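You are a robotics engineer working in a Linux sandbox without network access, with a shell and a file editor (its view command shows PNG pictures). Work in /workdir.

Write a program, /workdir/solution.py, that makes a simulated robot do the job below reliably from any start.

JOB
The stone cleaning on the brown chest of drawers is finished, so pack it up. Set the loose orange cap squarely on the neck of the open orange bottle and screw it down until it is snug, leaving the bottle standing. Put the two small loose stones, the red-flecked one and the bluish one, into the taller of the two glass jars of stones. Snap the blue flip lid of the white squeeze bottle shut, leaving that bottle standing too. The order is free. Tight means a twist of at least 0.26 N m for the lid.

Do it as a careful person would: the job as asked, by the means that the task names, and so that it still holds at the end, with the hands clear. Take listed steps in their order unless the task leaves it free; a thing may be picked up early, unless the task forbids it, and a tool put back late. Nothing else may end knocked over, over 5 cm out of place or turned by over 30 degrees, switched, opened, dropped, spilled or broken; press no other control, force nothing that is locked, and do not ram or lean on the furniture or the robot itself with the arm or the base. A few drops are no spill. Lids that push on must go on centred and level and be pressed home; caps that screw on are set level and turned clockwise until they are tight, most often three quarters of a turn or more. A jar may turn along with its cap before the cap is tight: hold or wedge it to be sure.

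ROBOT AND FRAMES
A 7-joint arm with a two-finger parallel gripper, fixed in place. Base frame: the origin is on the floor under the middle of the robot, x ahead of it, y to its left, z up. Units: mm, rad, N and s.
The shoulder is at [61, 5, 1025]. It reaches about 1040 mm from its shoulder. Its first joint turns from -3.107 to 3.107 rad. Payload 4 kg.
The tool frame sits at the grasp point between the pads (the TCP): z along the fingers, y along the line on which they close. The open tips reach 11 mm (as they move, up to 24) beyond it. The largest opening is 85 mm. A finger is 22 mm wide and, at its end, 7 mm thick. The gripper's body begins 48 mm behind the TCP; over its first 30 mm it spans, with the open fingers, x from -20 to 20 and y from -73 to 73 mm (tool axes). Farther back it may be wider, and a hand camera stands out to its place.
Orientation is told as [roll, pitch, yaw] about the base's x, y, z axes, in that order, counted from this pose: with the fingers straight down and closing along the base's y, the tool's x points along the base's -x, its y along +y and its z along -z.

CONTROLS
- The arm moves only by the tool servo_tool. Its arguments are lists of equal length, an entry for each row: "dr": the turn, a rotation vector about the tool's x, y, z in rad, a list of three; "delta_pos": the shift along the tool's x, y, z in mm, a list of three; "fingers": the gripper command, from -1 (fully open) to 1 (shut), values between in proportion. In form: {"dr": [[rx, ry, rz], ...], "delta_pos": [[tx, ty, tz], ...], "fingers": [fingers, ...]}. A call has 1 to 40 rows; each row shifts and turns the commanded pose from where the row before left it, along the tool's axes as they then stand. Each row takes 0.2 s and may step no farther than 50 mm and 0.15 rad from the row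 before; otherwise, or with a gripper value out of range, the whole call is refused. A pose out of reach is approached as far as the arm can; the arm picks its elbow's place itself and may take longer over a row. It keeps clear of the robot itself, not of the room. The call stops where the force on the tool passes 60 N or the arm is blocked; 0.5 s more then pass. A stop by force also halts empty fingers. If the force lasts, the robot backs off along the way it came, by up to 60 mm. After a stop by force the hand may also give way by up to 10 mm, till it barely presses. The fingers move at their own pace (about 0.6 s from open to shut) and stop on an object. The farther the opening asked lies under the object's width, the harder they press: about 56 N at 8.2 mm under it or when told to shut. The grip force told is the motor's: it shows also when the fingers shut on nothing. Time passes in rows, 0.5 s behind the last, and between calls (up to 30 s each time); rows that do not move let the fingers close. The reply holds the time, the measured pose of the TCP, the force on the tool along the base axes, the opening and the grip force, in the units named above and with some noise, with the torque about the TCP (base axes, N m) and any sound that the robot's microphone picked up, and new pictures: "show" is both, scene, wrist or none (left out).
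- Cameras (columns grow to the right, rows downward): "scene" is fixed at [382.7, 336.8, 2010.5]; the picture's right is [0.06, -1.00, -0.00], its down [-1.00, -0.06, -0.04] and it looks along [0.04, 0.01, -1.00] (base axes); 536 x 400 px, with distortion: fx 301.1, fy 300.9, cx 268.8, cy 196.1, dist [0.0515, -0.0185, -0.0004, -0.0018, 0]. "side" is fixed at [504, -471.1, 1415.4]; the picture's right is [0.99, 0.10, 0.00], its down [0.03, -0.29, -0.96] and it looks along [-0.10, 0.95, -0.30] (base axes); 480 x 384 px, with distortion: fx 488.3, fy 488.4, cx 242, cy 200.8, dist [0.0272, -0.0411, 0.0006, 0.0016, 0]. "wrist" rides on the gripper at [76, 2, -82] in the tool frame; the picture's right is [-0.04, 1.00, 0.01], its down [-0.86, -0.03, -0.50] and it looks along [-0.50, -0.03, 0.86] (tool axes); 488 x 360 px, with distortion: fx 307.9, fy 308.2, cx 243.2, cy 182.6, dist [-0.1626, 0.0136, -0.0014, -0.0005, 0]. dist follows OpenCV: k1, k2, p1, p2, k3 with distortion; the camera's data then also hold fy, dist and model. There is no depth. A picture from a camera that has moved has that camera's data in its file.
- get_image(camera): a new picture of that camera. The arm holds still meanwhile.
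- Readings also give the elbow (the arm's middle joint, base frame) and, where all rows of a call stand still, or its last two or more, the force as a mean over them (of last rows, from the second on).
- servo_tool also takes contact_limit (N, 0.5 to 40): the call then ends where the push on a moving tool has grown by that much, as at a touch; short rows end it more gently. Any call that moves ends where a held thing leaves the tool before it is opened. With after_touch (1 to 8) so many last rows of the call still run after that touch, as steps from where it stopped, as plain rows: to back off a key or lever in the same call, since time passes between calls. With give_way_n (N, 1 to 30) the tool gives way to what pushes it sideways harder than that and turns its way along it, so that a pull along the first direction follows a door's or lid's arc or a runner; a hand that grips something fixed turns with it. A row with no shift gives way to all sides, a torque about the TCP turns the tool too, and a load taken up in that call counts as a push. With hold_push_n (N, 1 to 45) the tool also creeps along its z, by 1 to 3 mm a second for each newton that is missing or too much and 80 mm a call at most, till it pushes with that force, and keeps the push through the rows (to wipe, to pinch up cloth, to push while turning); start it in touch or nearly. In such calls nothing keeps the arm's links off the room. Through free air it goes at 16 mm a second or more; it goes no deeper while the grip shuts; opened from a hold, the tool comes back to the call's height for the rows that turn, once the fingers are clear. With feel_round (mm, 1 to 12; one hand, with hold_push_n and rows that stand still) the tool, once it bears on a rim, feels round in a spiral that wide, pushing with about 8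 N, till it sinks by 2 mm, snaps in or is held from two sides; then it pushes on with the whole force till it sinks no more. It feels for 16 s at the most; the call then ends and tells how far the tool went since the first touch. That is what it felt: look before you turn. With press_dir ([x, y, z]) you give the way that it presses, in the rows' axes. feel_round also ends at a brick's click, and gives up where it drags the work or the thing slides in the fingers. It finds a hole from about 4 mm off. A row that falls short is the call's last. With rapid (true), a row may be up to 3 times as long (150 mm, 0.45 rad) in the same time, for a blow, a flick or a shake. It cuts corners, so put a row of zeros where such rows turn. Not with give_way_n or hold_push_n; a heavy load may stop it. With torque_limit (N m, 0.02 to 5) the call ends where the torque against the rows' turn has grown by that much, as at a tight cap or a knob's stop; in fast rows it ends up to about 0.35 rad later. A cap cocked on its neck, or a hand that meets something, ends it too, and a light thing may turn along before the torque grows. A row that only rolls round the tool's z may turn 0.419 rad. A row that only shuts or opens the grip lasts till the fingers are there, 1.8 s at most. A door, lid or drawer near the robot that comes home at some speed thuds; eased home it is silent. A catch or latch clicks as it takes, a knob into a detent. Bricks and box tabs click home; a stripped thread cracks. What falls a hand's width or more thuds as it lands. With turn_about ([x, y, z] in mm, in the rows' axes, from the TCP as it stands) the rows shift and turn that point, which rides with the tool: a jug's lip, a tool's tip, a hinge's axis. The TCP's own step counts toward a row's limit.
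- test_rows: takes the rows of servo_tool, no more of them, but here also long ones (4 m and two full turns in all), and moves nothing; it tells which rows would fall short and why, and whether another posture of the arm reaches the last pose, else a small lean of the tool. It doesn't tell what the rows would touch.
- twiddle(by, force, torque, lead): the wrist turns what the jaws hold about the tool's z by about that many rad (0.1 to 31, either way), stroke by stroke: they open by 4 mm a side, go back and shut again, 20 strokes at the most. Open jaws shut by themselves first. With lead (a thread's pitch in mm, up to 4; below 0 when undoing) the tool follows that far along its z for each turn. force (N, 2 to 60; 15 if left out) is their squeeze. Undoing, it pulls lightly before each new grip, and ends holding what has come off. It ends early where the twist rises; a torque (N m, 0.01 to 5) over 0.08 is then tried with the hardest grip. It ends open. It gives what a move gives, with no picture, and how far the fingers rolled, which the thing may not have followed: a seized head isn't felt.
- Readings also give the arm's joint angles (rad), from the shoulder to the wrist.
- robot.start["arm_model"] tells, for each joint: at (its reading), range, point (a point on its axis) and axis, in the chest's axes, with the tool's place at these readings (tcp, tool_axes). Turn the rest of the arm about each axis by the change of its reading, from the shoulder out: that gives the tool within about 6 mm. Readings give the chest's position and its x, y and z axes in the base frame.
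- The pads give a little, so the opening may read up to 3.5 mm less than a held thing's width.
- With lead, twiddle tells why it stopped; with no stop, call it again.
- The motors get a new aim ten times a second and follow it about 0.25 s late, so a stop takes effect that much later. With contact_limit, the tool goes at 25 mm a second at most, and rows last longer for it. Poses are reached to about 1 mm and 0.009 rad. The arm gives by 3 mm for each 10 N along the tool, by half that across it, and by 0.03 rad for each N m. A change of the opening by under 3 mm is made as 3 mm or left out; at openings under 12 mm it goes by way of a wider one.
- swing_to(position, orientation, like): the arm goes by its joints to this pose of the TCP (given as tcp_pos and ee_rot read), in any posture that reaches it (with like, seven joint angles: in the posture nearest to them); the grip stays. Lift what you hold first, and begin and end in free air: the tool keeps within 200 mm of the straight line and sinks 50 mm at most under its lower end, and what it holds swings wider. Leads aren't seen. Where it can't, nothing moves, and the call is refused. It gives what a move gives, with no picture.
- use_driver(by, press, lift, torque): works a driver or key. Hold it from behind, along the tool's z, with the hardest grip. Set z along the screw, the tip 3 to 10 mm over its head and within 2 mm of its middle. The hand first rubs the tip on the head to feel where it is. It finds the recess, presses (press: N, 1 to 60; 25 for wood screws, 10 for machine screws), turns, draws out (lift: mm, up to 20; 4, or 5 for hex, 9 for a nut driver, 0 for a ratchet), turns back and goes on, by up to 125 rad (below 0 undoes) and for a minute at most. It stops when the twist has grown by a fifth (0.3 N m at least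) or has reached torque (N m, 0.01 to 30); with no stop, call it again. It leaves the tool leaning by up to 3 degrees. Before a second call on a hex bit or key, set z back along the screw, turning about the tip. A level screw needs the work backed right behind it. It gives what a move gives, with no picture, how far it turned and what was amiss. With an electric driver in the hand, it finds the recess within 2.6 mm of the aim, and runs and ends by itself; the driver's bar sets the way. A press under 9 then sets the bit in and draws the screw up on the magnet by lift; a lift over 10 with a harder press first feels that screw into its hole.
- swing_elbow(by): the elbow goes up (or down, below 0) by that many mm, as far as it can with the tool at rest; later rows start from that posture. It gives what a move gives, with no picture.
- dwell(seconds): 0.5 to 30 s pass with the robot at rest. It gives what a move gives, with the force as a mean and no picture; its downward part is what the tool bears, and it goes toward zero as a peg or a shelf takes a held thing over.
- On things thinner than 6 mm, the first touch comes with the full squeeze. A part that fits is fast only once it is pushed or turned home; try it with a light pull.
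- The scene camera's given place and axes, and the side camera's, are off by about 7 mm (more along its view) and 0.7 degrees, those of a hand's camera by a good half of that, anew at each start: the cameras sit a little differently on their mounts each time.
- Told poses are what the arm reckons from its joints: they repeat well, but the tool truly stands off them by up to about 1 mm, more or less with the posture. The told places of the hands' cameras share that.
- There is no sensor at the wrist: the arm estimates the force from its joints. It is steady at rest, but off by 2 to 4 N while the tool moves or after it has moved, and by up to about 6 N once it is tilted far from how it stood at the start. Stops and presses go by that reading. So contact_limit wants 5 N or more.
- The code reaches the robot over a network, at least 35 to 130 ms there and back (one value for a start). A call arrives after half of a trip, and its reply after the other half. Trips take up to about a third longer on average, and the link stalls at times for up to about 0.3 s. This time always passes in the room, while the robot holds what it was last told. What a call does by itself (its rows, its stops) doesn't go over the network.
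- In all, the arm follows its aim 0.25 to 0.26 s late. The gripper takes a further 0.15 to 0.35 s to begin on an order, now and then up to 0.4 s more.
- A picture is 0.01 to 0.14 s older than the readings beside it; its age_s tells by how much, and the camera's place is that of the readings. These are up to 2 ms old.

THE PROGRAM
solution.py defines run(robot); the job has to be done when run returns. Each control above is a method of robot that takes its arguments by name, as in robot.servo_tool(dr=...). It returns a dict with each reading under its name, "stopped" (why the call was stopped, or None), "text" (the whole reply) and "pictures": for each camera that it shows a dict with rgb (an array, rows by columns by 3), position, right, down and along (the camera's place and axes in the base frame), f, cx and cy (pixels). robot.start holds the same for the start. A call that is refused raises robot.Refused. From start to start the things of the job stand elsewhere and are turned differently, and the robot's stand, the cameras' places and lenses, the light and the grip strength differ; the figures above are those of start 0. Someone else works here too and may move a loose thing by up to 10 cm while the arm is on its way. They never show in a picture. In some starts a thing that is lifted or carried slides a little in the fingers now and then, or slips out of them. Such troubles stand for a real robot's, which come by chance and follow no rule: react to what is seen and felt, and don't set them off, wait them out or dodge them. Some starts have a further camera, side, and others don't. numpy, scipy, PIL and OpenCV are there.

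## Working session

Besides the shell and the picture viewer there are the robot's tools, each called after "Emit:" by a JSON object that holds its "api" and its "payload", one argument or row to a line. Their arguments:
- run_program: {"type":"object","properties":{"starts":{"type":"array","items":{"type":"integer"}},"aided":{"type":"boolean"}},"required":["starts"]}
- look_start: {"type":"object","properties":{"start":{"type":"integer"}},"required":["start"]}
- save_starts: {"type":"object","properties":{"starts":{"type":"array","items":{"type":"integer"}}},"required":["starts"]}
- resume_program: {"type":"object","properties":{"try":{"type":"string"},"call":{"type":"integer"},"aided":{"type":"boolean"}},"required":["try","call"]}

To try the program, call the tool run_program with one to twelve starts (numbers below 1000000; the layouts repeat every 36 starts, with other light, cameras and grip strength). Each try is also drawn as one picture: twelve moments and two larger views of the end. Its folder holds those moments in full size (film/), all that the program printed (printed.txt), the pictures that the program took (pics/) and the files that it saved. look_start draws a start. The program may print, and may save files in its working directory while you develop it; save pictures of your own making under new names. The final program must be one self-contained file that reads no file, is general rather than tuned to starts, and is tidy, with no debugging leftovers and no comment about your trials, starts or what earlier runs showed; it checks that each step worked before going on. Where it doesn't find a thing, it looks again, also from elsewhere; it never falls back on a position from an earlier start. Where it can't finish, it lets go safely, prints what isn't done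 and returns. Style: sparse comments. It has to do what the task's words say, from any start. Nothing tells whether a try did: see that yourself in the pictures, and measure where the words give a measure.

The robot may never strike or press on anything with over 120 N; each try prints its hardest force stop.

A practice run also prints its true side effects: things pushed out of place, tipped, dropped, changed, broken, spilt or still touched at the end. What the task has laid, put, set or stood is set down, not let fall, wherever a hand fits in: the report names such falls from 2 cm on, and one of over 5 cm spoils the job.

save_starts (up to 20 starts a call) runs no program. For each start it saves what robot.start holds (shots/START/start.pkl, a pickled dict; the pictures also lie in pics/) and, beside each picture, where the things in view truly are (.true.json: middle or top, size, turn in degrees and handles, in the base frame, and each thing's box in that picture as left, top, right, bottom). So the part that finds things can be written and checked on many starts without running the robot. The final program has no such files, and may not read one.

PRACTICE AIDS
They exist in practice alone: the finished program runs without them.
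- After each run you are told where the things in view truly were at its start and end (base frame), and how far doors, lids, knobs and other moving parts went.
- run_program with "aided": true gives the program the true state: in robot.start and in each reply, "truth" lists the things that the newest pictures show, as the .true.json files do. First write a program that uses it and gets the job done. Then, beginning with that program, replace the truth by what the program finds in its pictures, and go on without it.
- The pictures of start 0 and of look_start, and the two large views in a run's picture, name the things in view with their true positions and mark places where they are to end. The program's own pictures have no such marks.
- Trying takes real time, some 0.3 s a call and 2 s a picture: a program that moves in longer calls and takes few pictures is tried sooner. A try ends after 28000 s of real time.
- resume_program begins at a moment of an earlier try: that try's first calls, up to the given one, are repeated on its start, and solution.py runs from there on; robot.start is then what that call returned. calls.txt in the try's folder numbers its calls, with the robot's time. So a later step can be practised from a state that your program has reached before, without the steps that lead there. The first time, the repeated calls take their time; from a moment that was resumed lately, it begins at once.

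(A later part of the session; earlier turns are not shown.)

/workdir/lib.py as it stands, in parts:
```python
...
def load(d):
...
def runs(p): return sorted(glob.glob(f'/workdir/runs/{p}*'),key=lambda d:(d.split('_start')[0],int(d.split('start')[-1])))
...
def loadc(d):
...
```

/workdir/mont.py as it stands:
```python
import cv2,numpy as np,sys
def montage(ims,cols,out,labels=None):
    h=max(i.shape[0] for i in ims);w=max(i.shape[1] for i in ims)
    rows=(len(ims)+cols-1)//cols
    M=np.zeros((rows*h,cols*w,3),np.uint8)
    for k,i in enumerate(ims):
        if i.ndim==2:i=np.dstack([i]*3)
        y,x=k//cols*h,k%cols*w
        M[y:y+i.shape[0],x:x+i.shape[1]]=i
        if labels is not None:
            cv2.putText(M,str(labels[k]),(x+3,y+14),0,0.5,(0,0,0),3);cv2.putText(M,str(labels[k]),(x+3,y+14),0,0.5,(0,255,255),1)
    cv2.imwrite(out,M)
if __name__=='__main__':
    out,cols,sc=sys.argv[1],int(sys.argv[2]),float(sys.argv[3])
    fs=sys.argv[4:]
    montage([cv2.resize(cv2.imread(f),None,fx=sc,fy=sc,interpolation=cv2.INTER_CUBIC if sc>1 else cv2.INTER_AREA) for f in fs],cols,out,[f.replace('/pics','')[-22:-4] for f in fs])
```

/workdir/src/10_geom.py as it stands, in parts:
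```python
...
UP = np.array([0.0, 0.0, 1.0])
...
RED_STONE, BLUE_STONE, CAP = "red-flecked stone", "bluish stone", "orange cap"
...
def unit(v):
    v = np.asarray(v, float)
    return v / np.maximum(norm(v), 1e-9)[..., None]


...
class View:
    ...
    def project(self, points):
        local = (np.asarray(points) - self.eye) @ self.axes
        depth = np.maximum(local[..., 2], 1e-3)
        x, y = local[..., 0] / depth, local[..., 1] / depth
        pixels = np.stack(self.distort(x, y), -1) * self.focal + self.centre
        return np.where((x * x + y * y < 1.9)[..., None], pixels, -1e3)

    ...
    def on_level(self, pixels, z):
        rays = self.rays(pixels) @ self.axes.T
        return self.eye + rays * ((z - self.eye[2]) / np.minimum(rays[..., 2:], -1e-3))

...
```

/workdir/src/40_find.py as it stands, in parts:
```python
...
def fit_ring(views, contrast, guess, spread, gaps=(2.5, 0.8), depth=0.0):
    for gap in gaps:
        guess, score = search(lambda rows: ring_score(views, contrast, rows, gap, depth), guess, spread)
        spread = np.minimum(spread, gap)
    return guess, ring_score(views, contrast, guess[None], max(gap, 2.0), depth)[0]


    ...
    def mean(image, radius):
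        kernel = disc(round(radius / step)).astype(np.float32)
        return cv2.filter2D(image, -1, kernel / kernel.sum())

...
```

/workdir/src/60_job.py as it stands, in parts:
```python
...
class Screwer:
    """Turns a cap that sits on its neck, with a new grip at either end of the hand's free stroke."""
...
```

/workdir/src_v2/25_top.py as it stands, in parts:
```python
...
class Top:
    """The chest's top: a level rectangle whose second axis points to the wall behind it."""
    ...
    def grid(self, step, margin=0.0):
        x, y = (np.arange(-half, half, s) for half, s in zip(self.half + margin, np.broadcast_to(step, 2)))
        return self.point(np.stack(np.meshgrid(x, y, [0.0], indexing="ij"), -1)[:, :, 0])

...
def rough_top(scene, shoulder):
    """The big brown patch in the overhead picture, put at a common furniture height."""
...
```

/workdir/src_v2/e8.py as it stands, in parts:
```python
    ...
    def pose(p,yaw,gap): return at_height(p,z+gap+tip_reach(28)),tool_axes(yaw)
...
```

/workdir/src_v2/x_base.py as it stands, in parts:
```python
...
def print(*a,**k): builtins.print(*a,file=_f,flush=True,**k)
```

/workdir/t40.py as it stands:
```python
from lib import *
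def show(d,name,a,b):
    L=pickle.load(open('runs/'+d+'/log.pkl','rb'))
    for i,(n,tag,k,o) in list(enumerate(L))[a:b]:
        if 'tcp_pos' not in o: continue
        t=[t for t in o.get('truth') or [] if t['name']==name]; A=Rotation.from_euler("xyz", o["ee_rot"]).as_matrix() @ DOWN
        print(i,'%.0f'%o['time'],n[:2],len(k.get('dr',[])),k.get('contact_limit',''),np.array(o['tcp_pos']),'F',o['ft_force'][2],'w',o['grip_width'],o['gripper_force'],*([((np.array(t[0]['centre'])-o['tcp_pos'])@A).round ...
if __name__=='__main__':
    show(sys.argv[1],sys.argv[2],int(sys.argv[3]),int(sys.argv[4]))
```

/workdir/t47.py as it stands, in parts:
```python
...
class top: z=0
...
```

```bash
cd /workdir && python3 - <<'E'
from lib import *
import t40
L=pickle.load(open('runs/022_start9/log.pkl','rb'))
i0=[i for i,l in enumerate(L) if l[1]==BLUE_STONE][0]
t40.show('022_start9','sodalite stone',i0+6,i0+22)
L=pickle.load(open('runs/022_start4/log.pkl','rb'))
i0=[i for i,l in enumerate(L) if l[1]==RED_STONE][0]
t40.show('022_start4','jasper stone',i0+8,i0+24)
E
sed -n 1,252p src/40_find.py
```

```text
286 470 se 5  [ 401.   419.9 1096.2] F -1.6 w 39.6 0.0 [-161.  -63.  269.] 0 
287 481 se 18 9 [410.9 416.9 836.1] F 0.7 w 39.6 0.1 [-26.  -4.  54.] 0 
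288 482 se 1  [410.8 417.1 836.6] F 0.5 w 39.6 0.1 [-26.  -4.  55.] 0 
289 484 se 7 7 [411.4 416.6 799.7] F 1.2 w 39.6 0.0 [-5. -0. 25.] 0 
290 485 se 1  [412.3 416.5 799.7] F 1.0 w 35.6 0.0 [-5. -0. 25.] 0 
291 486 se 2  [412.2 416.7 800.4] F 1.5 w 28.0 81.7 [-5.  1. 26.] 1 
292 491 se 20  [ 401.3  418.  1095.8] F -1.1 w 28.0 81.8 [-5.  1. 25.] 8 
293 495 se 10  [ 468.3  313.2 1090.8] F -0.6 w 28.0 81.6 [-4.  0. 26.] 38 
294 496 se 1  [ 468.1  313.2 1091.2] F -0.6 w 28.0 81.7 [-4.  0. 25.] 37 
295 501 se 7 9 [ 468.4  313.2 1000.8] F -0.1 w 28.0 81.7 [-4.  0. 26.] 38 
296 503 se 20 5 [468.  312.8 981.1] F 0.2 w 0.0 64.3 [ 26.  19. 192.] 78 in row 11: the held thing left t
297 504 se 1  [468.  312.8 981.2] F 0.3 w 0.0 64.7 [ 31.  -7. 197.] 42 
298 506 se 8  [ 467.4  314.  1092.1] F 0.1 w 0.0 65.1 [ 31.  -5. 308.] 42 
299 509 se 1  [ 467.8  314.  1092.3] F 1.7 w 85.2 0.0 [ 29.  -6. 308.] 42 
300 514 se 23  [ 393.2 -206.6 1192.9] F -1.0 w 85.2 0.1 [-316.  397.  454.] 42 
301 517 sw 0  [ 393.1 -207.  1192.4] F 0.4 w 85.2 0.1 [-313.  396.  457.] 42 
210 346 se 16 9 [417.1 462.3 928.1] F 0.0 w 52.0 0.0 [17. -3. 53.] 0 
211 346 se 1  [417.  462.3 928.6] F 0.0 w 52.0 0.0 [17. -3. 53.] 0 
212 349 se 7 7 [418.9 460.9 891.5] F -0.5 w 52.0 0.0 [ 4. -2. 18.] 0 
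213 350 se 1  [418.9 460.9 891.6] F -0.5 w 38.8 0.1 [ 4. -2. 18.] 0 
214 351 se 2  [418.9 460.8 891.8] F 0.1 w 34.0 58.2 [ 5. -1. 18.] 0 
215 356 se 19  [ 418.1  462.7 1207.1] F -0.3 w 33.6 58.7 [ 5.  0. 18.] 1 
216 363 se 21  [ 513.6  445.8 1222.7] F -0.4 w 33.2 58.6 [ 4. -1. 19.] 42 
217 364 se 1  [ 513.6  445.8 1222.7] F -0.3 w 33.2 58.5 [ 4. -1. 19.] 42 
218 369 se 11 9 [ 521.5  455.  1113.7] F -0.8 w 33.2 59.0 [ 3. -0. 19.] 35 
219 372 se 20 5 [ 524.   457.6 1096.7] F -0.2 w 33.2 58.9 [ 4. -0. 19.] 34 in row 13: the force on the tool
220 373 se 1  [ 522.7  456.2 1099. ] F -1.0 w 33.2 58.4 [ 4. -0. 19.] 35 
221 375 se 3  [ 522.8  456.3 1098.7] F -1.3 w 39.2 0.2 [-44.  42. 214.] 25 
222 378 se 11  [ 513.2  445.4 1223.6] F 1.1 w 39.2 0.1 [-94.  54. 329.] 25 
223 379 se 1  [ 513.2  445.4 1223.6] F 0.7 w 0.0 42.7 [-94.  54. 329.] 25 
225 381 se 1  [ 513.1  445.5 1223.6] F 0.7 w 85.2 0.1 [-94.  54. 329.] 25 
def peaks(score, grid, count, apart):
    """The best places of a map with their scores, this far from each other at least."""
    score, found = score.copy(), []
    for _ in range(count):
        best = np.unravel_index(np.argmax(score), score.shape)
        if score[best] <= 0:
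            break
        found.append((grid[best], score[best]))
        score[near(grid, grid[best], apart)] = 0
    return found


def search(score, guess, spread, rounds=14, count=300):
    """Maximise a score that takes rows of parameters, by drawing ever closer round the best rows."""
    random = np.random.default_rng(0)
    spread = np.asarray(spread, float)
    rows = guess + spread * random.uniform(-1, 1, (4 * count, len(spread)))
    for turn in range(rounds):
        scores = score(rows)
        best = rows[np.argsort(-scores)[:count // 12]]
        scatter = 0.6 * best.std(0) + 0.15 * spread * 0.65 ** turn
        rows = np.vstack([best, random.choice(best, count) + scatter * random.normal(size=(count, len(spread)))])
    return best[0], scores.max()


def ring_score(views, contrast, rows, gap, depth=0.0):
    """How well level circles (x, y, z, radius), or drums this deep under them, lie on an edge.

    `contrast` rates the step in tint from outside to inside."""
    spokes, total, seen = heading(around(40)), 0.0, 0.0
    for view in views:
        image = np.dstack([view.tint, view.usable])
        near_side = (view.eye - rows[:, :3]) @ spokes.T > rows[:, 3:]
        centres = rows[:, None, :3] - UP * depth * near_side[..., None]
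        inner, outer = (view.sample(image, centres + spokes * (rows[:, 3, None, None] + side * gap))
                        for side in (-1, 1))
        usable = inner[..., 3] * outer[..., 3] > 0.99
        total, seen = total + (contrast(inner[..., :3] - outer[..., :3]) * usable).sum(1), seen + usable.sum(1)
    return total / np.maximum(seen, 28 * min(len(views), 4))


def fit_ring(views, contrast, guess, spread, gaps=(2.5, 0.8), depth=0.0):
    for gap in gaps:
        guess, score = search(lambda rows: ring_score(views, contrast, rows, gap, depth), guess, spread)
        spread = np.minimum(spread, gap)
    return guess, ring_score(views, contrast, guess[None], max(gap, 2.0), depth)[0]


def greyer(step):
    return np.tanh((0.82 * step[..., 1] - 0.57 * step[..., 0]) / 0.2)


def more_orange(step):
    return np.tanh((step[..., 2] - step[..., 1]) / 0.8)


def warmer(step):
    return np.tanh(step @ [1, -0.6, 0.6] / 0.2)


def warm_edge(step):
    return (np.tanh(norm(step) / 0.25) + warmer(step / 2)) / 2


def hollow(step):
    return np.tanh((norm(step * [1, 0.6, 0.5]) - 0.7 * step[..., 2]) / 0.7)


def find_jars(views, top):
    """Columns of grey stones that stand in a grey ring of glass, as (x, y, top of the stones, radius)."""
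    grid = top.grid(4.0, -40)
    spokes = heading(around(16))
    column = np.mean([share(views, "grey", grid + UP * h) for h in (20, 45, 70, 95)], 0)
    column = cv2.GaussianBlur(column, (0, 0), 3) - cv2.GaussianBlur(column, (0, 0), 12)
    jars = []
    for place, _ in peaks(column, grid, 6, 70):
        ring, score = fit_ring(views, greyer, [*place[:2], top.z + 4, 55], [12, 12, 0, 13], (3.0,))
        within = ring_score(views, greyer, ring * [[1, 1, 1, part] for part in (0.72, 0.76, 0.8)], 3.0).min()
        jars.append((min(score, 0.2 - within), ring))
    jars = sorted(jars, key=lambda jar: -jar[0])
    print("#", [round(float(j[0]), 2) for j in jars])
    levels = np.arange(40, 240, 3.0)
    for _, ring in jars[:2]:
        solid = share(views, "grey", ring[:3] + spokes * 14 + UP * levels[:, None, None]).mean(1)
        ring[2] += levels[np.argmax(np.cumsum(solid - 0.8 * solid[:20].mean()))]
    return sorted([ring for score, ring in jars[:2] if score > 0.2], key=lambda ring: -ring[2] - 4 * ring[3])


def shows_stack(view, jar):
    """Whether a picture from above has the pale stones in the middle of this jar."""
    middle = jar[:3] + np.vstack([heading(around(16)) * radius for radius in (8, 14, 20)])
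    print("# jar", np.median(view.sample(view.pale, middle)))
    return np.median(view.sample(view.pale, middle)) > 0.14


def find_bottle(views, top, capped):
    """The mouth above the tallest orange thing, as (x, y, z, radius)."""
    grid = top.grid(4.0, -10)
    column = np.mean([share(views, "orange", grid + UP * top.z * h) for h in (0.19, 0.22, 0.25, 0.27)], 0)
    contrast, cap = (more_orange, [0, 0, 20, 3]) if capped else (hollow, 0)
    mouths = []
    for place, filled in peaks(cv2.GaussianBlur(column, (0, 0), 3), grid, 3, 60):
        guess = np.array([*place[:2], 1.29 * top.z, 0.0213 * top.z]) + cap
        ring, score = fit_ring(views, contrast, guess, [14, 14, 20 * (not capped), 3 * (not capped)], (4.0, 2.0))
        mouths.append((score * filled, ring - cap))
    print("#", [round(float(j[0]), 2) for j in mouths])
    score, ring = max(mouths, key=lambda mouth: mouth[0], default=(0, None))
    return ring if score > 0.12 else None


def bottle_surface(height):
    """Points and normals of an oval bottle with round shoulders, its long side along x."""
    levels, spokes = np.r_[0, np.linspace(0.005, 0.86, 40)], heading(around(120))
    spokes /= np.sum(np.abs(spokes) ** 2.5, 1, keepdims=True) ** 0.4
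    taper = np.interp(levels, [0, 0.005, 0.03, 0.66, 0.73, 0.8, 0.94], [0.3, 0.1, 0, 0, 0.1, 0.32, 1])[:, None, None]
    points = height * (spokes * ((1 - taper) * [0.215, 0.134, 0] + taper * 0.072) + UP * levels[:, None, None])
    return points, unit(np.cross(np.gradient(points, axis=1), np.gradient(points, axis=0)))


def bottle_yaw(views, top, mouth, yaws):
    """Which of these bearings of the bottle's long side puts its outline best on the pictures' edges."""
    foot = at_height(mouth, top.z)
    points, normals = bottle_surface(mouth[2] - top.z)
    scores = np.zeros(len(yaws))
    for view in views:
        image = np.dstack([view.tint, view.usable])
        for i, yaw in enumerate(yaws):
            turn = rot(UP * yaw)
            facing = np.sum(normals * ((view.eye - foot) @ turn - points), -1) > 0
            outline = facing & ~(np.roll(facing, 1, 1) & np.roll(facing, -1, 1) & np.roll(facing, 1, 0))
            places, outward = foot + points[outline] @ turn.T, normals[outline] @ turn.T
            for gap in (2.0, 4.0):
                inner, outer = (view.sample(image, places + outward * side) for side in (-gap, gap))
                scores[i] += np.mean((np.tanh(norm((inner - outer)[:, :3]) / 0.6) - 0.4) * inner[:, 3] * outer[:, 3])
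    return yaws[np.argmax(ndimage.gaussian_filter1d(scores, 0.04 / abs(yaws[1] - yaws[0])))]


def find_urn(views, top):
    """The widest ring of the round wooden urn, which is lower than the bottle."""
    grid = top.grid(6.0)
    column = np.mean([share(views, "warm", grid + UP * h) for h in (30, 60, 90)], 0)
    column = cv2.GaussianBlur(column - share(views, "orange", grid + UP * 0.21 * top.z), (0, 0), 4)
    rings = [fit_ring(views, warmer, [*place[:2], 1.105 * top.z, 0.072 * top.z], [28, 28, 0, 5], (5.0, 2.5), 20)
             for place, _ in peaks(column, grid, 3, 100)]
    print("# urn", [round(float(j[1]), 2) for j in rings])
    ring, score = max(rings, key=lambda fit: fit[1] - abs(fit[0][3] / top.z - 0.074) * 8, default=(None, 0))
    return ring if score > 0.25 else None


def find_lid(views, top):
    """The middle of a small blue thing at a bottle's height, above something white."""
    grid = top.grid(6.0, -20)[:, :, None] + UP * np.arange(0.2, 0.31, 0.01)[:, None] * top.z
    blue = share(views, "blue", grid)
    blue = ndimage.gaussian_filter(blue, (1.5, 1.5, 1)) - ndimage.gaussian_filter(blue, (9, 9, 1))
    place, score = (peaks(blue, grid, 1, 0) + [(None, 0)])[0]
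    print("#", [round(float(j[1]), 2) for j in peaks(blue, grid, 2, 80)])
    return place if score > 0.2 else None


def spot_looks(view, grid, step):
    """For each place of a grid: the tint and speckle of a stone-sized spot, and how much bare wood lies round it."""
    def mean(image, radius):
        kernel = disc(round(radius / step)).astype(np.float32)
        return cv2.filter2D(image, -1, kernel / kernel.sum())

    light = view.tint[..., 2]
    speckle = np.abs(light - cv2.GaussianBlur(light, (0, 0), 2))
    image = view.sample(np.dstack([view.tint, speckle, view.usable, view.bare]), grid)
    rim = (mean(image[..., 4:], 36) * 36 ** 2 - mean(image[..., 4:], 26) * 26 ** 2) / (36 ** 2 - 26 ** 2)
    return np.dstack([mean(image[..., :5], 10), rim[..., 1] / np.maximum(rim[..., 0], 0.5)]).transpose(2, 0, 1)


def ramp(value, zero, one):
    return np.clip((value - zero) / (one - zero), 0, 1)


def find_small(views, top, jars):
    """The likeliest places of the cap and the stones, for those that are seen."""
    grid = top.grid(2.0, 5) + UP * 12
    scores, seen = 0.0, 0.0
    for view in views:
        red, blue, light, speckle, usable, alone = spot_looks(view, grid, 2.0)
        stone = ramp(speckle, 0.015, 0.05) * ramp(light, -0.35, -0.1)
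        looks = [stone * ramp(blue, 0.05, 0.12) * ramp(red, -0.25, -0.16) * ramp(red, 0.15, 0.05)
                 * ramp(0.57 * blue + 0.82 * red, -0.04, 0.01),
                 stone * ramp(blue, 0.15, 0.25) * ramp(blue, 0.7, 0.55) * ramp(red, -0.18, -0.26),
                 ramp(0.5 * light - blue, 0.3, 0.45) * ramp(light, 0.1, 0.3) * ramp(speckle, 0.1, 0.06)]
        weight = (usable > 0.98) * np.sqrt(steepness(view, grid))
        scores, seen = scores + np.array(looks + [ramp(alone, 0.2, 0.7)]) * weight, seen + weight
    *scores, alone = scores / np.maximum(seen, 0.8)
    for jar in jars:
        alone *= ~near(grid, jar, jar[3] + 5)
    halo = disc(16) - np.pad(disc(14), 2)
    found = {}
    for name, score in zip((RED_STONE, BLUE_STONE, CAP), scores):
        score = cv2.GaussianBlur(score, (0, 0), 2.5)
        best = peaks((score - 0.7 * cv2.dilate(score, halo)) * alone, grid, 2, 40)
        print("#", [round(float(j[1]), 2) for j in best])
        if best and best[0][1] > 0.35:
            weight = score * (norm(grid - best[0][0]) < 22)
            found[name] = np.tensordot(weight, grid, 2) / weight.sum()
    return found


def fit_stone(views, top, place):
    """The points of the speckled patch near this place in close pictures."""
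    offsets = np.arange(-45.0, 46)
    grid = at_height(place, top.z + 11) + combinations(offsets, offsets, [0]).reshape(91, 91, 3)
    odd = morph(share(views, "stony", grid, steepness) > 0.6, cv2.MORPH_CLOSE, 3)
    kernel = np.pad(disc(13), 11) / disc(13).sum() - 0.7 * (disc(24) - np.pad(disc(19), 5)) / (np.pi * 215)
    match = cv2.filter2D(odd.astype(np.float32), -1, kernel) * near(grid, place, 16)
    for middle, score in peaks(match, grid, 1, 0):
        print("# stone", round(float(score), 2))
        if score > 0.5:
            return grid[morph(odd, cv2.MORPH_OPEN, 4) & near(grid, middle, 21)]
    raise Trouble("it is not where it was seen")


def lid_outline(lid):
    """Points on the collar and on the flap of a lid (x, y, z of the collar's top, radius, hinge bearing, opening)."""
    centre, radius, out = lid[:3], lid[3], heading(lid[4])
    ring = heading(around(20)) * radius
    flap = np.vstack([ring, ring + UP * 0.4 * radius]) - out * 1.05 * radius
    return (centre + np.vstack([ring, ring - UP * 0.85 * radius]),
            centre + out * 1.05 * radius + flap @ rot(np.cross(UP, out) * lid[5]).T)


def fit_lid(views, guess, spread):
    """The lid whose outline best covers the blue patches, and how well it does."""
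    patches = []
    for view in views:
        zone = view.cover(np.asarray(guess[:3]) + box_points([(-65, 65), (-65, 65), (-15, 40)], 200)) & view.usable
        if zone.any():
            x, y, w, h = cv2.boundingRect(zone.astype(np.uint8))
            blue = ramp(view.tint[..., 1], 0.3, 0.6)
            patches.append((view, (x, y), ((2 * blue - 1) * zone)[y:y + h, x:x + w].astype(np.float32)))

    def overlap(lid):
        parts, total, area = lid_outline(lid), 0.0, 1.0
        for view, corner, blue in patches:
            mask = np.zeros(blue.shape, np.uint8)
            for part in parts:
                pixels = np.round((view.project(part) - corner) * 16).astype(np.int32)
                cv2.fillConvexPoly(mask, cv2.convexHull(pixels), 1, shift=4)
            count = cv2.countNonZero(mask)
            total, area = total + cv2.mean(blue, mask)[0] * count, area + count
        return total, area

    lid, _ = search(lambda rows: np.array([overlap(row)[0] for row in rows]), guess, spread, 18, 120)
    return lid, np.divide(*overlap(lid))
```

```bash
cd /workdir
cat > t50.py <<'E'
from lib import *
R=[]
for d in sum([runs(a) for a in sys.argv[1:]],[]):
    try: arm,V,S,T=loadc(d)
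    except Exception as e: print(d,e); continue
    L=pickle.load(open(d+'/log.pkl','rb'))
    C=[v for v in V if v.tag==CAP]
    k=[i for i,v in enumerate(C) if 44<v.width<66]
    if not k: continue
    k=k[0]; far=C[k-2:k]; close=C[k]; t=close.T['lid']; c=np.array(t['centre']); z0,z1=t['foot_top_z']
    b=close.T['cleaner bottle']
    w=t['size'][0]
    out=[]
    for dz in (0,3):
        g=[c[0]+1,c[1]-1,z1-1+dz,w/2]
        a,_=fit_ring(far,more_orange,g,[9,9,0,2],depth=z1-z0-2)
        b_,_=fit_ring([close],more_orange,g,[9,9,0,2],depth=z1-z0-2)
        out+=[a,b_]
    e,_=fit_ring(far+[close]*2,more_orange,g,[6,6,6,2],depth=z1-z0-2); out.append(e)
    A=close.pose[1]; x=unit(A[:,0]*[1,1,0]); y=np.cross(UP,x)
    r=np.array([[(o[:3]-c)@x,(o[:3]-c)@y] for o in out]); R.append(r)
    print(d[-11:],*r,'z %.1f r %.1f %.1f'%(e[2]-z1+1,e[3]-w/2,out[1][3]-w/2),'h/w %.3f'%((z1-z0)/w),flush=True)
R=np.array(R); np.set_printoptions(precision=2); print(R.mean(0).T,R.std(0).T)
E
python3 t50.py 019 020 021 022; cat src/25_top.py src/30_calib.py
```

```text
# ---------------------------------------------------------------- the chest's top

def disc(radius):
    return cv2.getStructuringElement(cv2.MORPH_ELLIPSE, (2 * radius + 1,) * 2)


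def morph(mask, operation, radius):
    return cv2.morphologyEx(mask.astype(np.uint8), operation, disc(radius)) > 0


def largest(mask, weights=None, share=1.0):
    """The biggest patch of a mask, and any others that have this share of its size."""
    labels, count = ndimage.label(mask)
    if not count:
        return mask
    sizes = ndimage.sum(mask if weights is None else weights, labels, range(1, count + 1))
    return np.isin(labels, 1 + np.flatnonzero(sizes >= share * sizes.max()))


def log_colour(rgb, blur=0.7):
    """Per pixel: redness log(R/G), blueness log(B/G) and log brightness."""
    r, g, b = np.log(cv2.GaussianBlur(rgb.astype(np.float32), (0, 0), blur) + 6).transpose(2, 0, 1)
    return np.dstack([r - g, b - g, (r + g) / 2])


class Top:
    """The chest's top: a level rectangle whose second axis points to the wall behind it."""

    def __init__(self, points, z, shoulder):
        (x, y), size, angle = cv2.minAreaRect(points[:, :2].astype(np.float32))
        self.z = z
        self.centre = np.array([x, y, z])
        back = heading(np.radians(angle) + (np.pi / 2 if size[0] > size[1] else 0))
        self.back = back if back @ (self.centre - shoulder) > 0 else -back
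        self.along = np.cross(self.back, UP)
        self.axes = np.column_stack([self.along, self.back, UP])
        self.half = np.array([max(size), min(size)]) / 2

    def rise_to(self, z):
        self.z = self.centre[2] = z

    def point(self, local):
        return self.centre + np.asarray(local, float) @ self.axes.T

    def local(self, points):
        return (points - self.centre) @ self.axes

    def grid(self, step, margin=0.0):
        x, y = (np.arange(-half, half, s) for half, s in zip(self.half + margin, np.broadcast_to(step, 2)))
        return self.point(np.stack(np.meshgrid(x, y, [0.0], indexing="ij"), -1)[:, :, 0])

    def holds(self, points, margin=0.0):
        return np.all(np.abs(self.local(points)[..., :2]) < self.half - margin, -1)


def rough_top(scene, shoulder):
    """The big brown patch in the overhead picture, put at a common furniture height."""
    rows, columns = np.indices(scene.rgb.shape[:2])
    central = np.exp(-((columns - scene.centre[0]) ** 2 + (rows - scene.centre[1]) ** 2) / (2 * 130.0 ** 2))
    colour = log_colour(scene.rgb, 1.5)
    warmth = 3 * colour[..., 0] - colour[..., 1]
    wood = morph(warmth > 0.5 * np.percentile(warmth[central > 0.7], 80), cv2.MORPH_OPEN, 2)
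    wood = ndimage.binary_fill_holes(morph(wood, cv2.MORPH_CLOSE, 3))
    wood = largest(morph(wood, cv2.MORPH_OPEN, 8), central, 0.25)
    if wood.sum() < 3000:
        raise Trouble("the chest of drawers is not in view")
    z = 800.0
    return Top(scene.on_level(np.argwhere(wood)[::5, ::-1], z), z, shoulder)


# ---------------------------------------------------------------- the hand camera's true place

class Calibration:
    """Finds how the hand camera really sits, from features that its pictures share."""

    SPREAD = np.array([3.5, 3.5, 6.0, 0.006, 0.006, 0.006])

    def __init__(self):
        self.mount = np.zeros(6)
        self.views, self.features, self.pairs = [], [], []
        self.sift = cv2.SIFT_create(900, contrastThreshold=0.012, edgeThreshold=8, enable_precise_upscale=True)

    def add(self, view):
        grey = cv2.cvtColor(view.rgb, cv2.COLOR_RGB2GRAY)
        keys, codes = self.sift.detectAndCompute(grey, morph(view.usable, cv2.MORPH_ERODE, 4).astype(np.uint8))
        if len(keys) < 10:
            return
        rays = view.rays([key.pt for key in keys])
        for other, (other_rays, other_codes) in zip(self.views, self.features):
            if norm(other.eye - view.eye) < 25:
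                continue
            matches = np.array([(a.queryIdx, a.trainIdx) for a, b in cv2.BFMatcher().knnMatch(codes, other_codes, 2)
                                if a.distance < 0.8 * b.distance], int).reshape(-1, 2)
            a, b = rays[matches[:, 0]], other_rays[matches[:, 1]]
            good = np.abs(self.misses(view, other, a, b)) < 9
            if good.sum() >= 6:
                self.pairs.append((view, other, a[good], b[good]))
        self.views.append(view)
        self.features.append((rays, codes))

    @staticmethod
    def misses(first, second, a, b):
        """By about how many pixels matched rays pass each other."""
        base = unit(second.eye - first.eye)
        a, b = np.cross(a @ first.axes.T, base), np.cross(b @ second.axes.T, base)
        return first.focal[0] * (np.cross(a, b) @ base) / np.sqrt(norm(a) ** 2 + norm(b) ** 2 + 1e-6)

    def solve(self):
        def residuals(scaled):
            for view in self.views:
                view.correct(scaled * self.SPREAD)
            parts = [(self.misses(*pair), min(1, 40 / len(pair[2]))) for pair in self.pairs]
            return np.concatenate([np.sign(e) * np.sqrt(w * np.log1p((e / soft) ** 2)) for e, w in parts] + [scaled])

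        scaled = self.mount / self.SPREAD
        for soft in (2.0, 0.5):
            scaled = optimize.least_squares(residuals, scaled, ftol=1e-5, max_nfev=25).x
        self.mount = scaled * self.SPREAD
        for view in self.views:
            view.correct(self.mount)

    def cloud(self):
        """The matched features as points in space."""
        points = [np.zeros((0, 3))]
        for first, second, a, b in self.pairs:
            good = np.abs(self.misses(first, second, a, b)) < 1
            a, b = a[good] @ first.axes.T, b[good] @ second.axes.T
            across = np.cross(a, b)
            depth = np.sum(np.cross(second.eye - first.eye, b) * across, 1) / np.maximum(norm(across) ** 2, 1e-9)
            points.append((first.eye + a * depth[:, None])[(norm(across) > 0.15) & (depth > 0)])
        return np.vstack(points)


def top_height(views, top):
    """The level at which the wood grain of all pictures falls into one."""
    grains = []
    for view in views:
        colour = log_colour(view.rgb, 0.8)
        grain = colour[..., 2] - cv2.GaussianBlur(colour[..., 2], (0, 0), 3)
        grain /= np.sqrt(cv2.GaussianBlur(grain ** 2, (0, 0), 5)) + 0.005
        grains.append(grain * (view.usable & (colour[..., 0] > 0.12)))
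    grid = top.grid((9.0, 2.5))

    def agreement(z):
        stack = np.array([view.sample(grain, grid + UP * (z - top.z)) for view, grain in zip(views, grains)])
        return np.sum(stack.sum(0) ** 2) - np.sum(stack ** 2)

    z = max(top.z + np.arange(-150, 150, 4.0), key=agreement)
    return max(z + np.arange(-4, 4, 0.25), key=agreement)

Traceback (most recent call last):
  File "/workdir/t50.py", line 16, in <module>
    a,_=fit_ring(far,more_orange,g,[9,9,0,2],depth=z1-z0-2)
        ~~~~~~~~^^^^^^^^^^^^^^^^^^^^^^^^^^^^^^^^^^^^^^^^^^^
  File "/workdir/src/40_find.py", line 44, in fit_ring
    guess, score = search(lambda rows: ring_score(views, contrast, rows, gap, depth), guess, spread)
                   ~~~~~~^^^^^^^^^^^^^^^^^^^^^^^^^^^^^^^^^^^^^^^^^^^^^^^^^^^^^^^^^^^^^^^^^^^^^^^^^^^
  File "/workdir/src/40_find.py", line 19, in search
    scores = score(rows)
  File "/workdir/src/40_find.py", line 44, in <lambda>
    guess, score = search(lambda rows: ring_score(views, contrast, rows, gap, depth), guess, spread)
                                       ~~~~~~~~~~^^^^^^^^^^^^^^^^^^^^^^^^^^^^^^^^^^^
  File "/workdir/src/40_find.py", line 32, in ring_score
    image = np.dstack([view.tint, view.usable])
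                       ^^^^^^^^^
AttributeError: 'View' object has no attribute 'tint'
```

```bash
cd /workdir && cat src/35_map.py src/45_scene.py; cat >> lib.py <<'E'
def loadt(d):
    arm,V,S,T=loadc(d); z0=T['tall jar']['foot_top_z'][0]
    top=rough_top(S[0],arm.shoulder)
    return arm,V,T,Top(S[0].on_level(S[0].project(top.grid(10.).reshape(-1,3)),z0),z0,arm.shoulder)
E
sed -i 's/arm,V,S,T=loadc(d)/arm,V,T,top=loadt(d)/; s/^    w=t\[.size.\]\[0\]/    w=t["size"][0]; [classify(v,top) for v in far+[close]]/' t50.py; python3 t50.py 019 020 021 022
```

```text
# ---------------------------------------------------------------- what stands on the chest

def classify(view, top):
    """Sort a picture's pixels by how their colour differs from the wood's."""
    colour = log_colour(view.rgb)
    grid = top.grid(6.0, -20)
    samples = view.sample(colour, grid)[view.sees(grid)]
    samples = samples[(samples[:, 0] > 0.15) & (samples[:, 1] < 0.03) & (samples[:, 1] > -0.55)]
    view.tint = colour - np.median(samples if len(samples) > 50 else colour.reshape(-1, 3), 0)
    red, blue, light = cv2.GaussianBlur(view.tint, (0, 0), 0.7).transpose(2, 0, 1)
    view.pale = 0.82 * blue - 0.57 * red
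    pink = 0.57 * blue + 0.82 * red
    view.pink = np.where(view.rgb[..., 0] > 240, np.maximum(pink, 0), pink)
    odd = (view.pale < -0.13) | (view.pale > 0.21) | (np.abs(view.pink) > 0.06)
    wood = (~odd & view.usable).astype(np.float32)
    odd |= light - cv2.blur(light * wood, (81, 81)) / (cv2.blur(wood, (81, 81)) + 1e-3) > 0.3
    view.bare = ~morph(morph(odd, cv2.MORPH_OPEN, 1), cv2.MORPH_CLOSE, 2) & view.usable
    view.orange = 0.5 * np.clip(light, 0, 0.5) - blue > 0.33
    view.warm = odd & (view.pale < 0.05) & (blue < 0.1)
    view.stony = ~view.bare & (view.tint[..., 1] > 0)
    view.blue = blue > 0.55
    view.grey = (view.pale > 0.24) & (np.abs(pink + 0.08) < 0.17) & ~view.blue
    whitish = (view.pale > np.where(odd, 0.06, 0.17)) & (view.pale < 0.52)
    view.plush = morph(whitish | (pink > 0.2) & (blue > 0.1) & (blue < 0.45), cv2.MORPH_CLOSE, 3)


def share(views, kind, points, weights=None):
    """Of the pictures that see each point, the share that show this kind of pixel there."""
    hits, seen = 0.0, 1e-6
    for view in views:
        values = view.sample(np.dstack([getattr(view, kind) * view.usable, view.usable]), points)
        weight = 1.0 if weights is None else weights(view, points)
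        hits, seen = hits + weight * values[..., 0], seen + weight * values[..., 1]
    return hits / (np.maximum(seen, min(3, len(views))) if weights is None else seen)


def steepness(view, points):
    return np.exp(-(norm((points - view.eye)[..., :2]) / (view.eye - points)[..., 2] / 0.45) ** 2) + 1e-3


def exact_top(views, top, shoulder):
    grid = top.grid(4.0, (150, 100))
    wood = morph(share(views, "bare", grid) > 0.5, cv2.MORPH_OPEN, 4)
    return Top(grid[wood & largest(morph(wood, cv2.MORPH_CLOSE, 6), share=0.3)], top.z, shoulder)


class Scene:
    """Where the things of the job are, and how high the rest may reach."""

    def __init__(self, views, top, capped=False):
        self.top, self.views = top, list(views)
        self.jars = find_jars(views, top)
        self.mouth = find_bottle(views, top, capped)
        self.lid = find_lid(views, top)
        self.urn = find_urn(views, top)
        self.small = find_small(views, top, self.jars)
        self.known = [(place, 25) for place in self.small.values()] + [(jar, jar[3] + 14) for jar in self.jars]
        if self.urn is not None:
            self.known.append((self.urn, self.urn[3] + 14))
        if self.mouth is not None:
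            self.yaw = bottle_yaw(views, top, self.mouth, np.arange(-0.2, 3.4, 0.05))
            self.known += [(self.mouth[:3] + heading(self.yaw) * side, 50) for side in (-22, 22)]

    def clutter(self, grid):
        """Heights of what has no model: pale and orange things reach as high as nearly all pictures show them."""
        views, top, inside = self.views, self.top, self.top.holds(grid, 10)
        taken = (share(views, "bare", grid, steepness) < 0.5) & inside
        for place, radius in self.known:
            taken &= ~near(grid, place, radius)
        taken = ndimage.binary_fill_holes(morph(taken, cv2.MORPH_OPEN, 3))
        taken |= morph(taken, cv2.MORPH_DILATE, 5) & ~inside
        brown = morph(taken & (share(views, "plush", grid + 30 * UP, steepness) < 0.3), cv2.MORPH_OPEN, 5)
        brown = morph(brown, cv2.MORPH_DILATE, 5)
        heights = np.where(brown, 0.205 * top.z, 36.0) * taken
        levels = np.arange(42.0, 0.42 * top.z, 6.0)
        if taken.any():
            points = grid[taken][:, None] + UP * levels[:, None]
            seen = np.maximum(share(views, "usable", points), 0.3)
            shown = np.maximum(share(views, "plush", points) * ~brown[taken][:, None], share(views, "orange", points))
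            solid = (shown > 0.84 * seen) & (levels < ceiling(top, points))
            heights[taken] = np.maximum(heights[taken], (solid * (levels + 8)).max(1))
        return heights

    def heights(self, grid, without, give):
        """`give` shrinks, by so many cells, the things that may be brushed without harm."""
        def posts(rows):
            return np.max([heights] + [tall * near(grid, place, radius) for place, radius, tall in rows], 0)

        z, heights = self.top.z, self.clutter(grid)
        if self.urn is not None:
            heights = posts((self.urn, part * self.urn[3], tall * z)
                            for part, tall in ((1, 0.14), (0.8, 0.155), (0.52, 0.22), (0.2, 0.26)))
        if self.lid is not None:
            heights[near(grid, self.lid, 65) & (heights > 0.205 * z)] = 0.205 * z
        firm = [(place, 19, 24) for name, place in self.small.items() if name != without]
        firm += [(jar, jar[3], tall * jar[3]) for jar, tall in zip(self.jars, JAR_HEIGHTS)][without == JAR:]
        if self.lid is not None and without != LID:
            firm.append((self.lid, 45, self.lid[2] + 55 - z))
        if self.mouth is not None:
            tall = self.mouth[2] - z
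            oval = np.abs((grid - self.mouth[:3]) @ rot(UP * self.yaw))[..., :2] / [0.215 * tall, 0.136 * tall]
            heights = np.maximum(heights, 0.8 * tall * (np.sum(oval ** 2.5, -1) < 1))
            firm += [(self.mouth, 22, tall + 24), (self.mouth, 28, tall - 15)] * (without != BOTTLE)
        heights = cv2.erode(heights, disc(give))
        return posts(firm)

    def room(self, without=None, give=0):
        return Room(self.top, lambda grid: self.heights(grid, without, give))


/019_start1 [-0.6  0.8] [0.3 0.3] [-0.7  0.7] [2.4 0.4] [-0.6  0.3] z -1.3 r 0.0 -0.2 h/w 0.595
019_start11 [-0.2  0.9] [0.7 0.6] [-0.2  0.9] [1.2 0.6] [0.1 0.7] z -2.6 r -0.0 -0.3 h/w 0.605
9_start3600 [-0.5  0.8] [0.2 0.1] [-0.5  0.7] [1.9 0. ] [-0.4  0.1] z -1.2 r -0.6 -0.8 h/w 0.619
9_start3610 [0.8 0.1] [1.7 0.4] [0.8 0.1] [4.  0.5] [0.8 0.3] z -1.2 r -0.2 -0.4 h/w 0.622
9_start3614 [-0.4  0.8] [-0.3  0.7] [-0.4  0.8] [2.1 0.5] [-0.4  0.7] z -0.1 r -0.2 -0.2 h/w 0.595
9_start3619 [0.4 0.3] [0.6 0.8] [0.5 0.3] [2.3 1.1] [0.3 0.6] z -0.5 r -0.2 -0.3 h/w 0.610
/020_start1 [-0.4  0.9] [0.3 0.2] [-0.4  0.7] [2.4 0.4] [-0.5  0.3] z -1.1 r 0.0 -0.2 h/w 0.595
020_start11 [-0.7 -0.3] [ 0. -0.] [-0.7 -0.2] [ 3.2 -0.2] [-0.7 -0.1] z -0.6 r -0.0 -0.2 h/w 0.605
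0_start3600 [-0.6  0.6] [ 0.2 -0. ] [-0.6  0.5] [ 1.8 -0.1] [-0.6  0.1] z -1.4 r -0.6 -0.9 h/w 0.619
0_start3614 [-0.4  0.6] [0.1 0.7] [-0.3  0.6] [2.5 0.6] [-0.3  0.7] z -0.5 r -0.2 -0.2 h/w 0.595
0_start3619 [0.6 0.5] [0.5 0.6] [0.8 0.4] [2.2 0.9] [0.7 0.6] z 0.3 r -0.3 -0.2 h/w 0.610
/021_start1 [-1.   0.6] [0.1 0.3] [-0.9  0.3] [2.3 0.5] [-0.8  0.3] z -1.2 r 0.1 -0.2 h/w 0.595
/021_start3 [0.1 0.6] [0.3 0. ] [0.2 0.6] [ 2.7 -0.1] [0.3 0.2] z 0.0 r -0.5 -0.6 h/w 0.595
/021_start4 [-0.3  0.8] [-0.3 -0. ] [-0.4  0.9] [-0.2 -0.1] [-0.3  0.2] z -2.0 r -0.1 -0.4 h/w 0.619
/021_start6 [ 0.1 -1. ] [ 0.5 -0.7] [ 0.  -1.1] [ 2.4 -0.7] [ 0.  -0.9] z -0.5 r -0.4 -0.6 h/w 0.605
/021_start9 [0.4 0.1] [-0.3 -0.3] [ 0.4 -0.3] [ 1.9 -0.3] [ 0.4 -0.3] z 0.9 r -0.6 -0.5 h/w 0.605
021_start13 [-0.2  0.3] [0. 0.] [-0.1  0.2] [ 4.  -0.1] [-0.   0.1] z -0.0 r -0.6 -0.7 h/w 0.605
021_start15 [-1.7 -0.4] [-1.2  0.2] [-1.5 -0.4] [1.3 0.1] [-1.5  0.1] z -0.4 r -0.4 -0.5 h/w 0.605
/022_start4 [-0.7  0.1] [-0.1 -0.1] [-0.8  0.2] [ 0.2 -0.3] [-0.4 -0. ] z -2.9 r 0.0 -0.5 h/w 0.619
/022_start6 [-0.1 -1. ] [ 0.6 -0.7] [-0.2 -1. ] [ 2.5 -0.8] [-0.1 -0.8] z -1.1 r -0.4 -0.6 h/w 0.605
/022_start9 [ 0.3 -0. ] [-0.1  0.1] [ 0.4 -0.3] [ 2. -0.] [0.3 0. ] z 0.5 r -0.6 -0.5 h/w 0.605
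022_start13 [0.2 0.1] [-0.4  0.3] [0.2 0.1] [2.7 0.2] [0.3 0.3] z 0.6 r -0.7 -0.6 h/w 0.605
[[-0.23  0.15 -0.2   2.17 -0.16]
 [ 0.28  0.16  0.2   0.13  0.17]] [[0.55 0.53 0.56 0.96 0.53]
 [0.54 0.4  0.55 0.46 0.4 ]]
```

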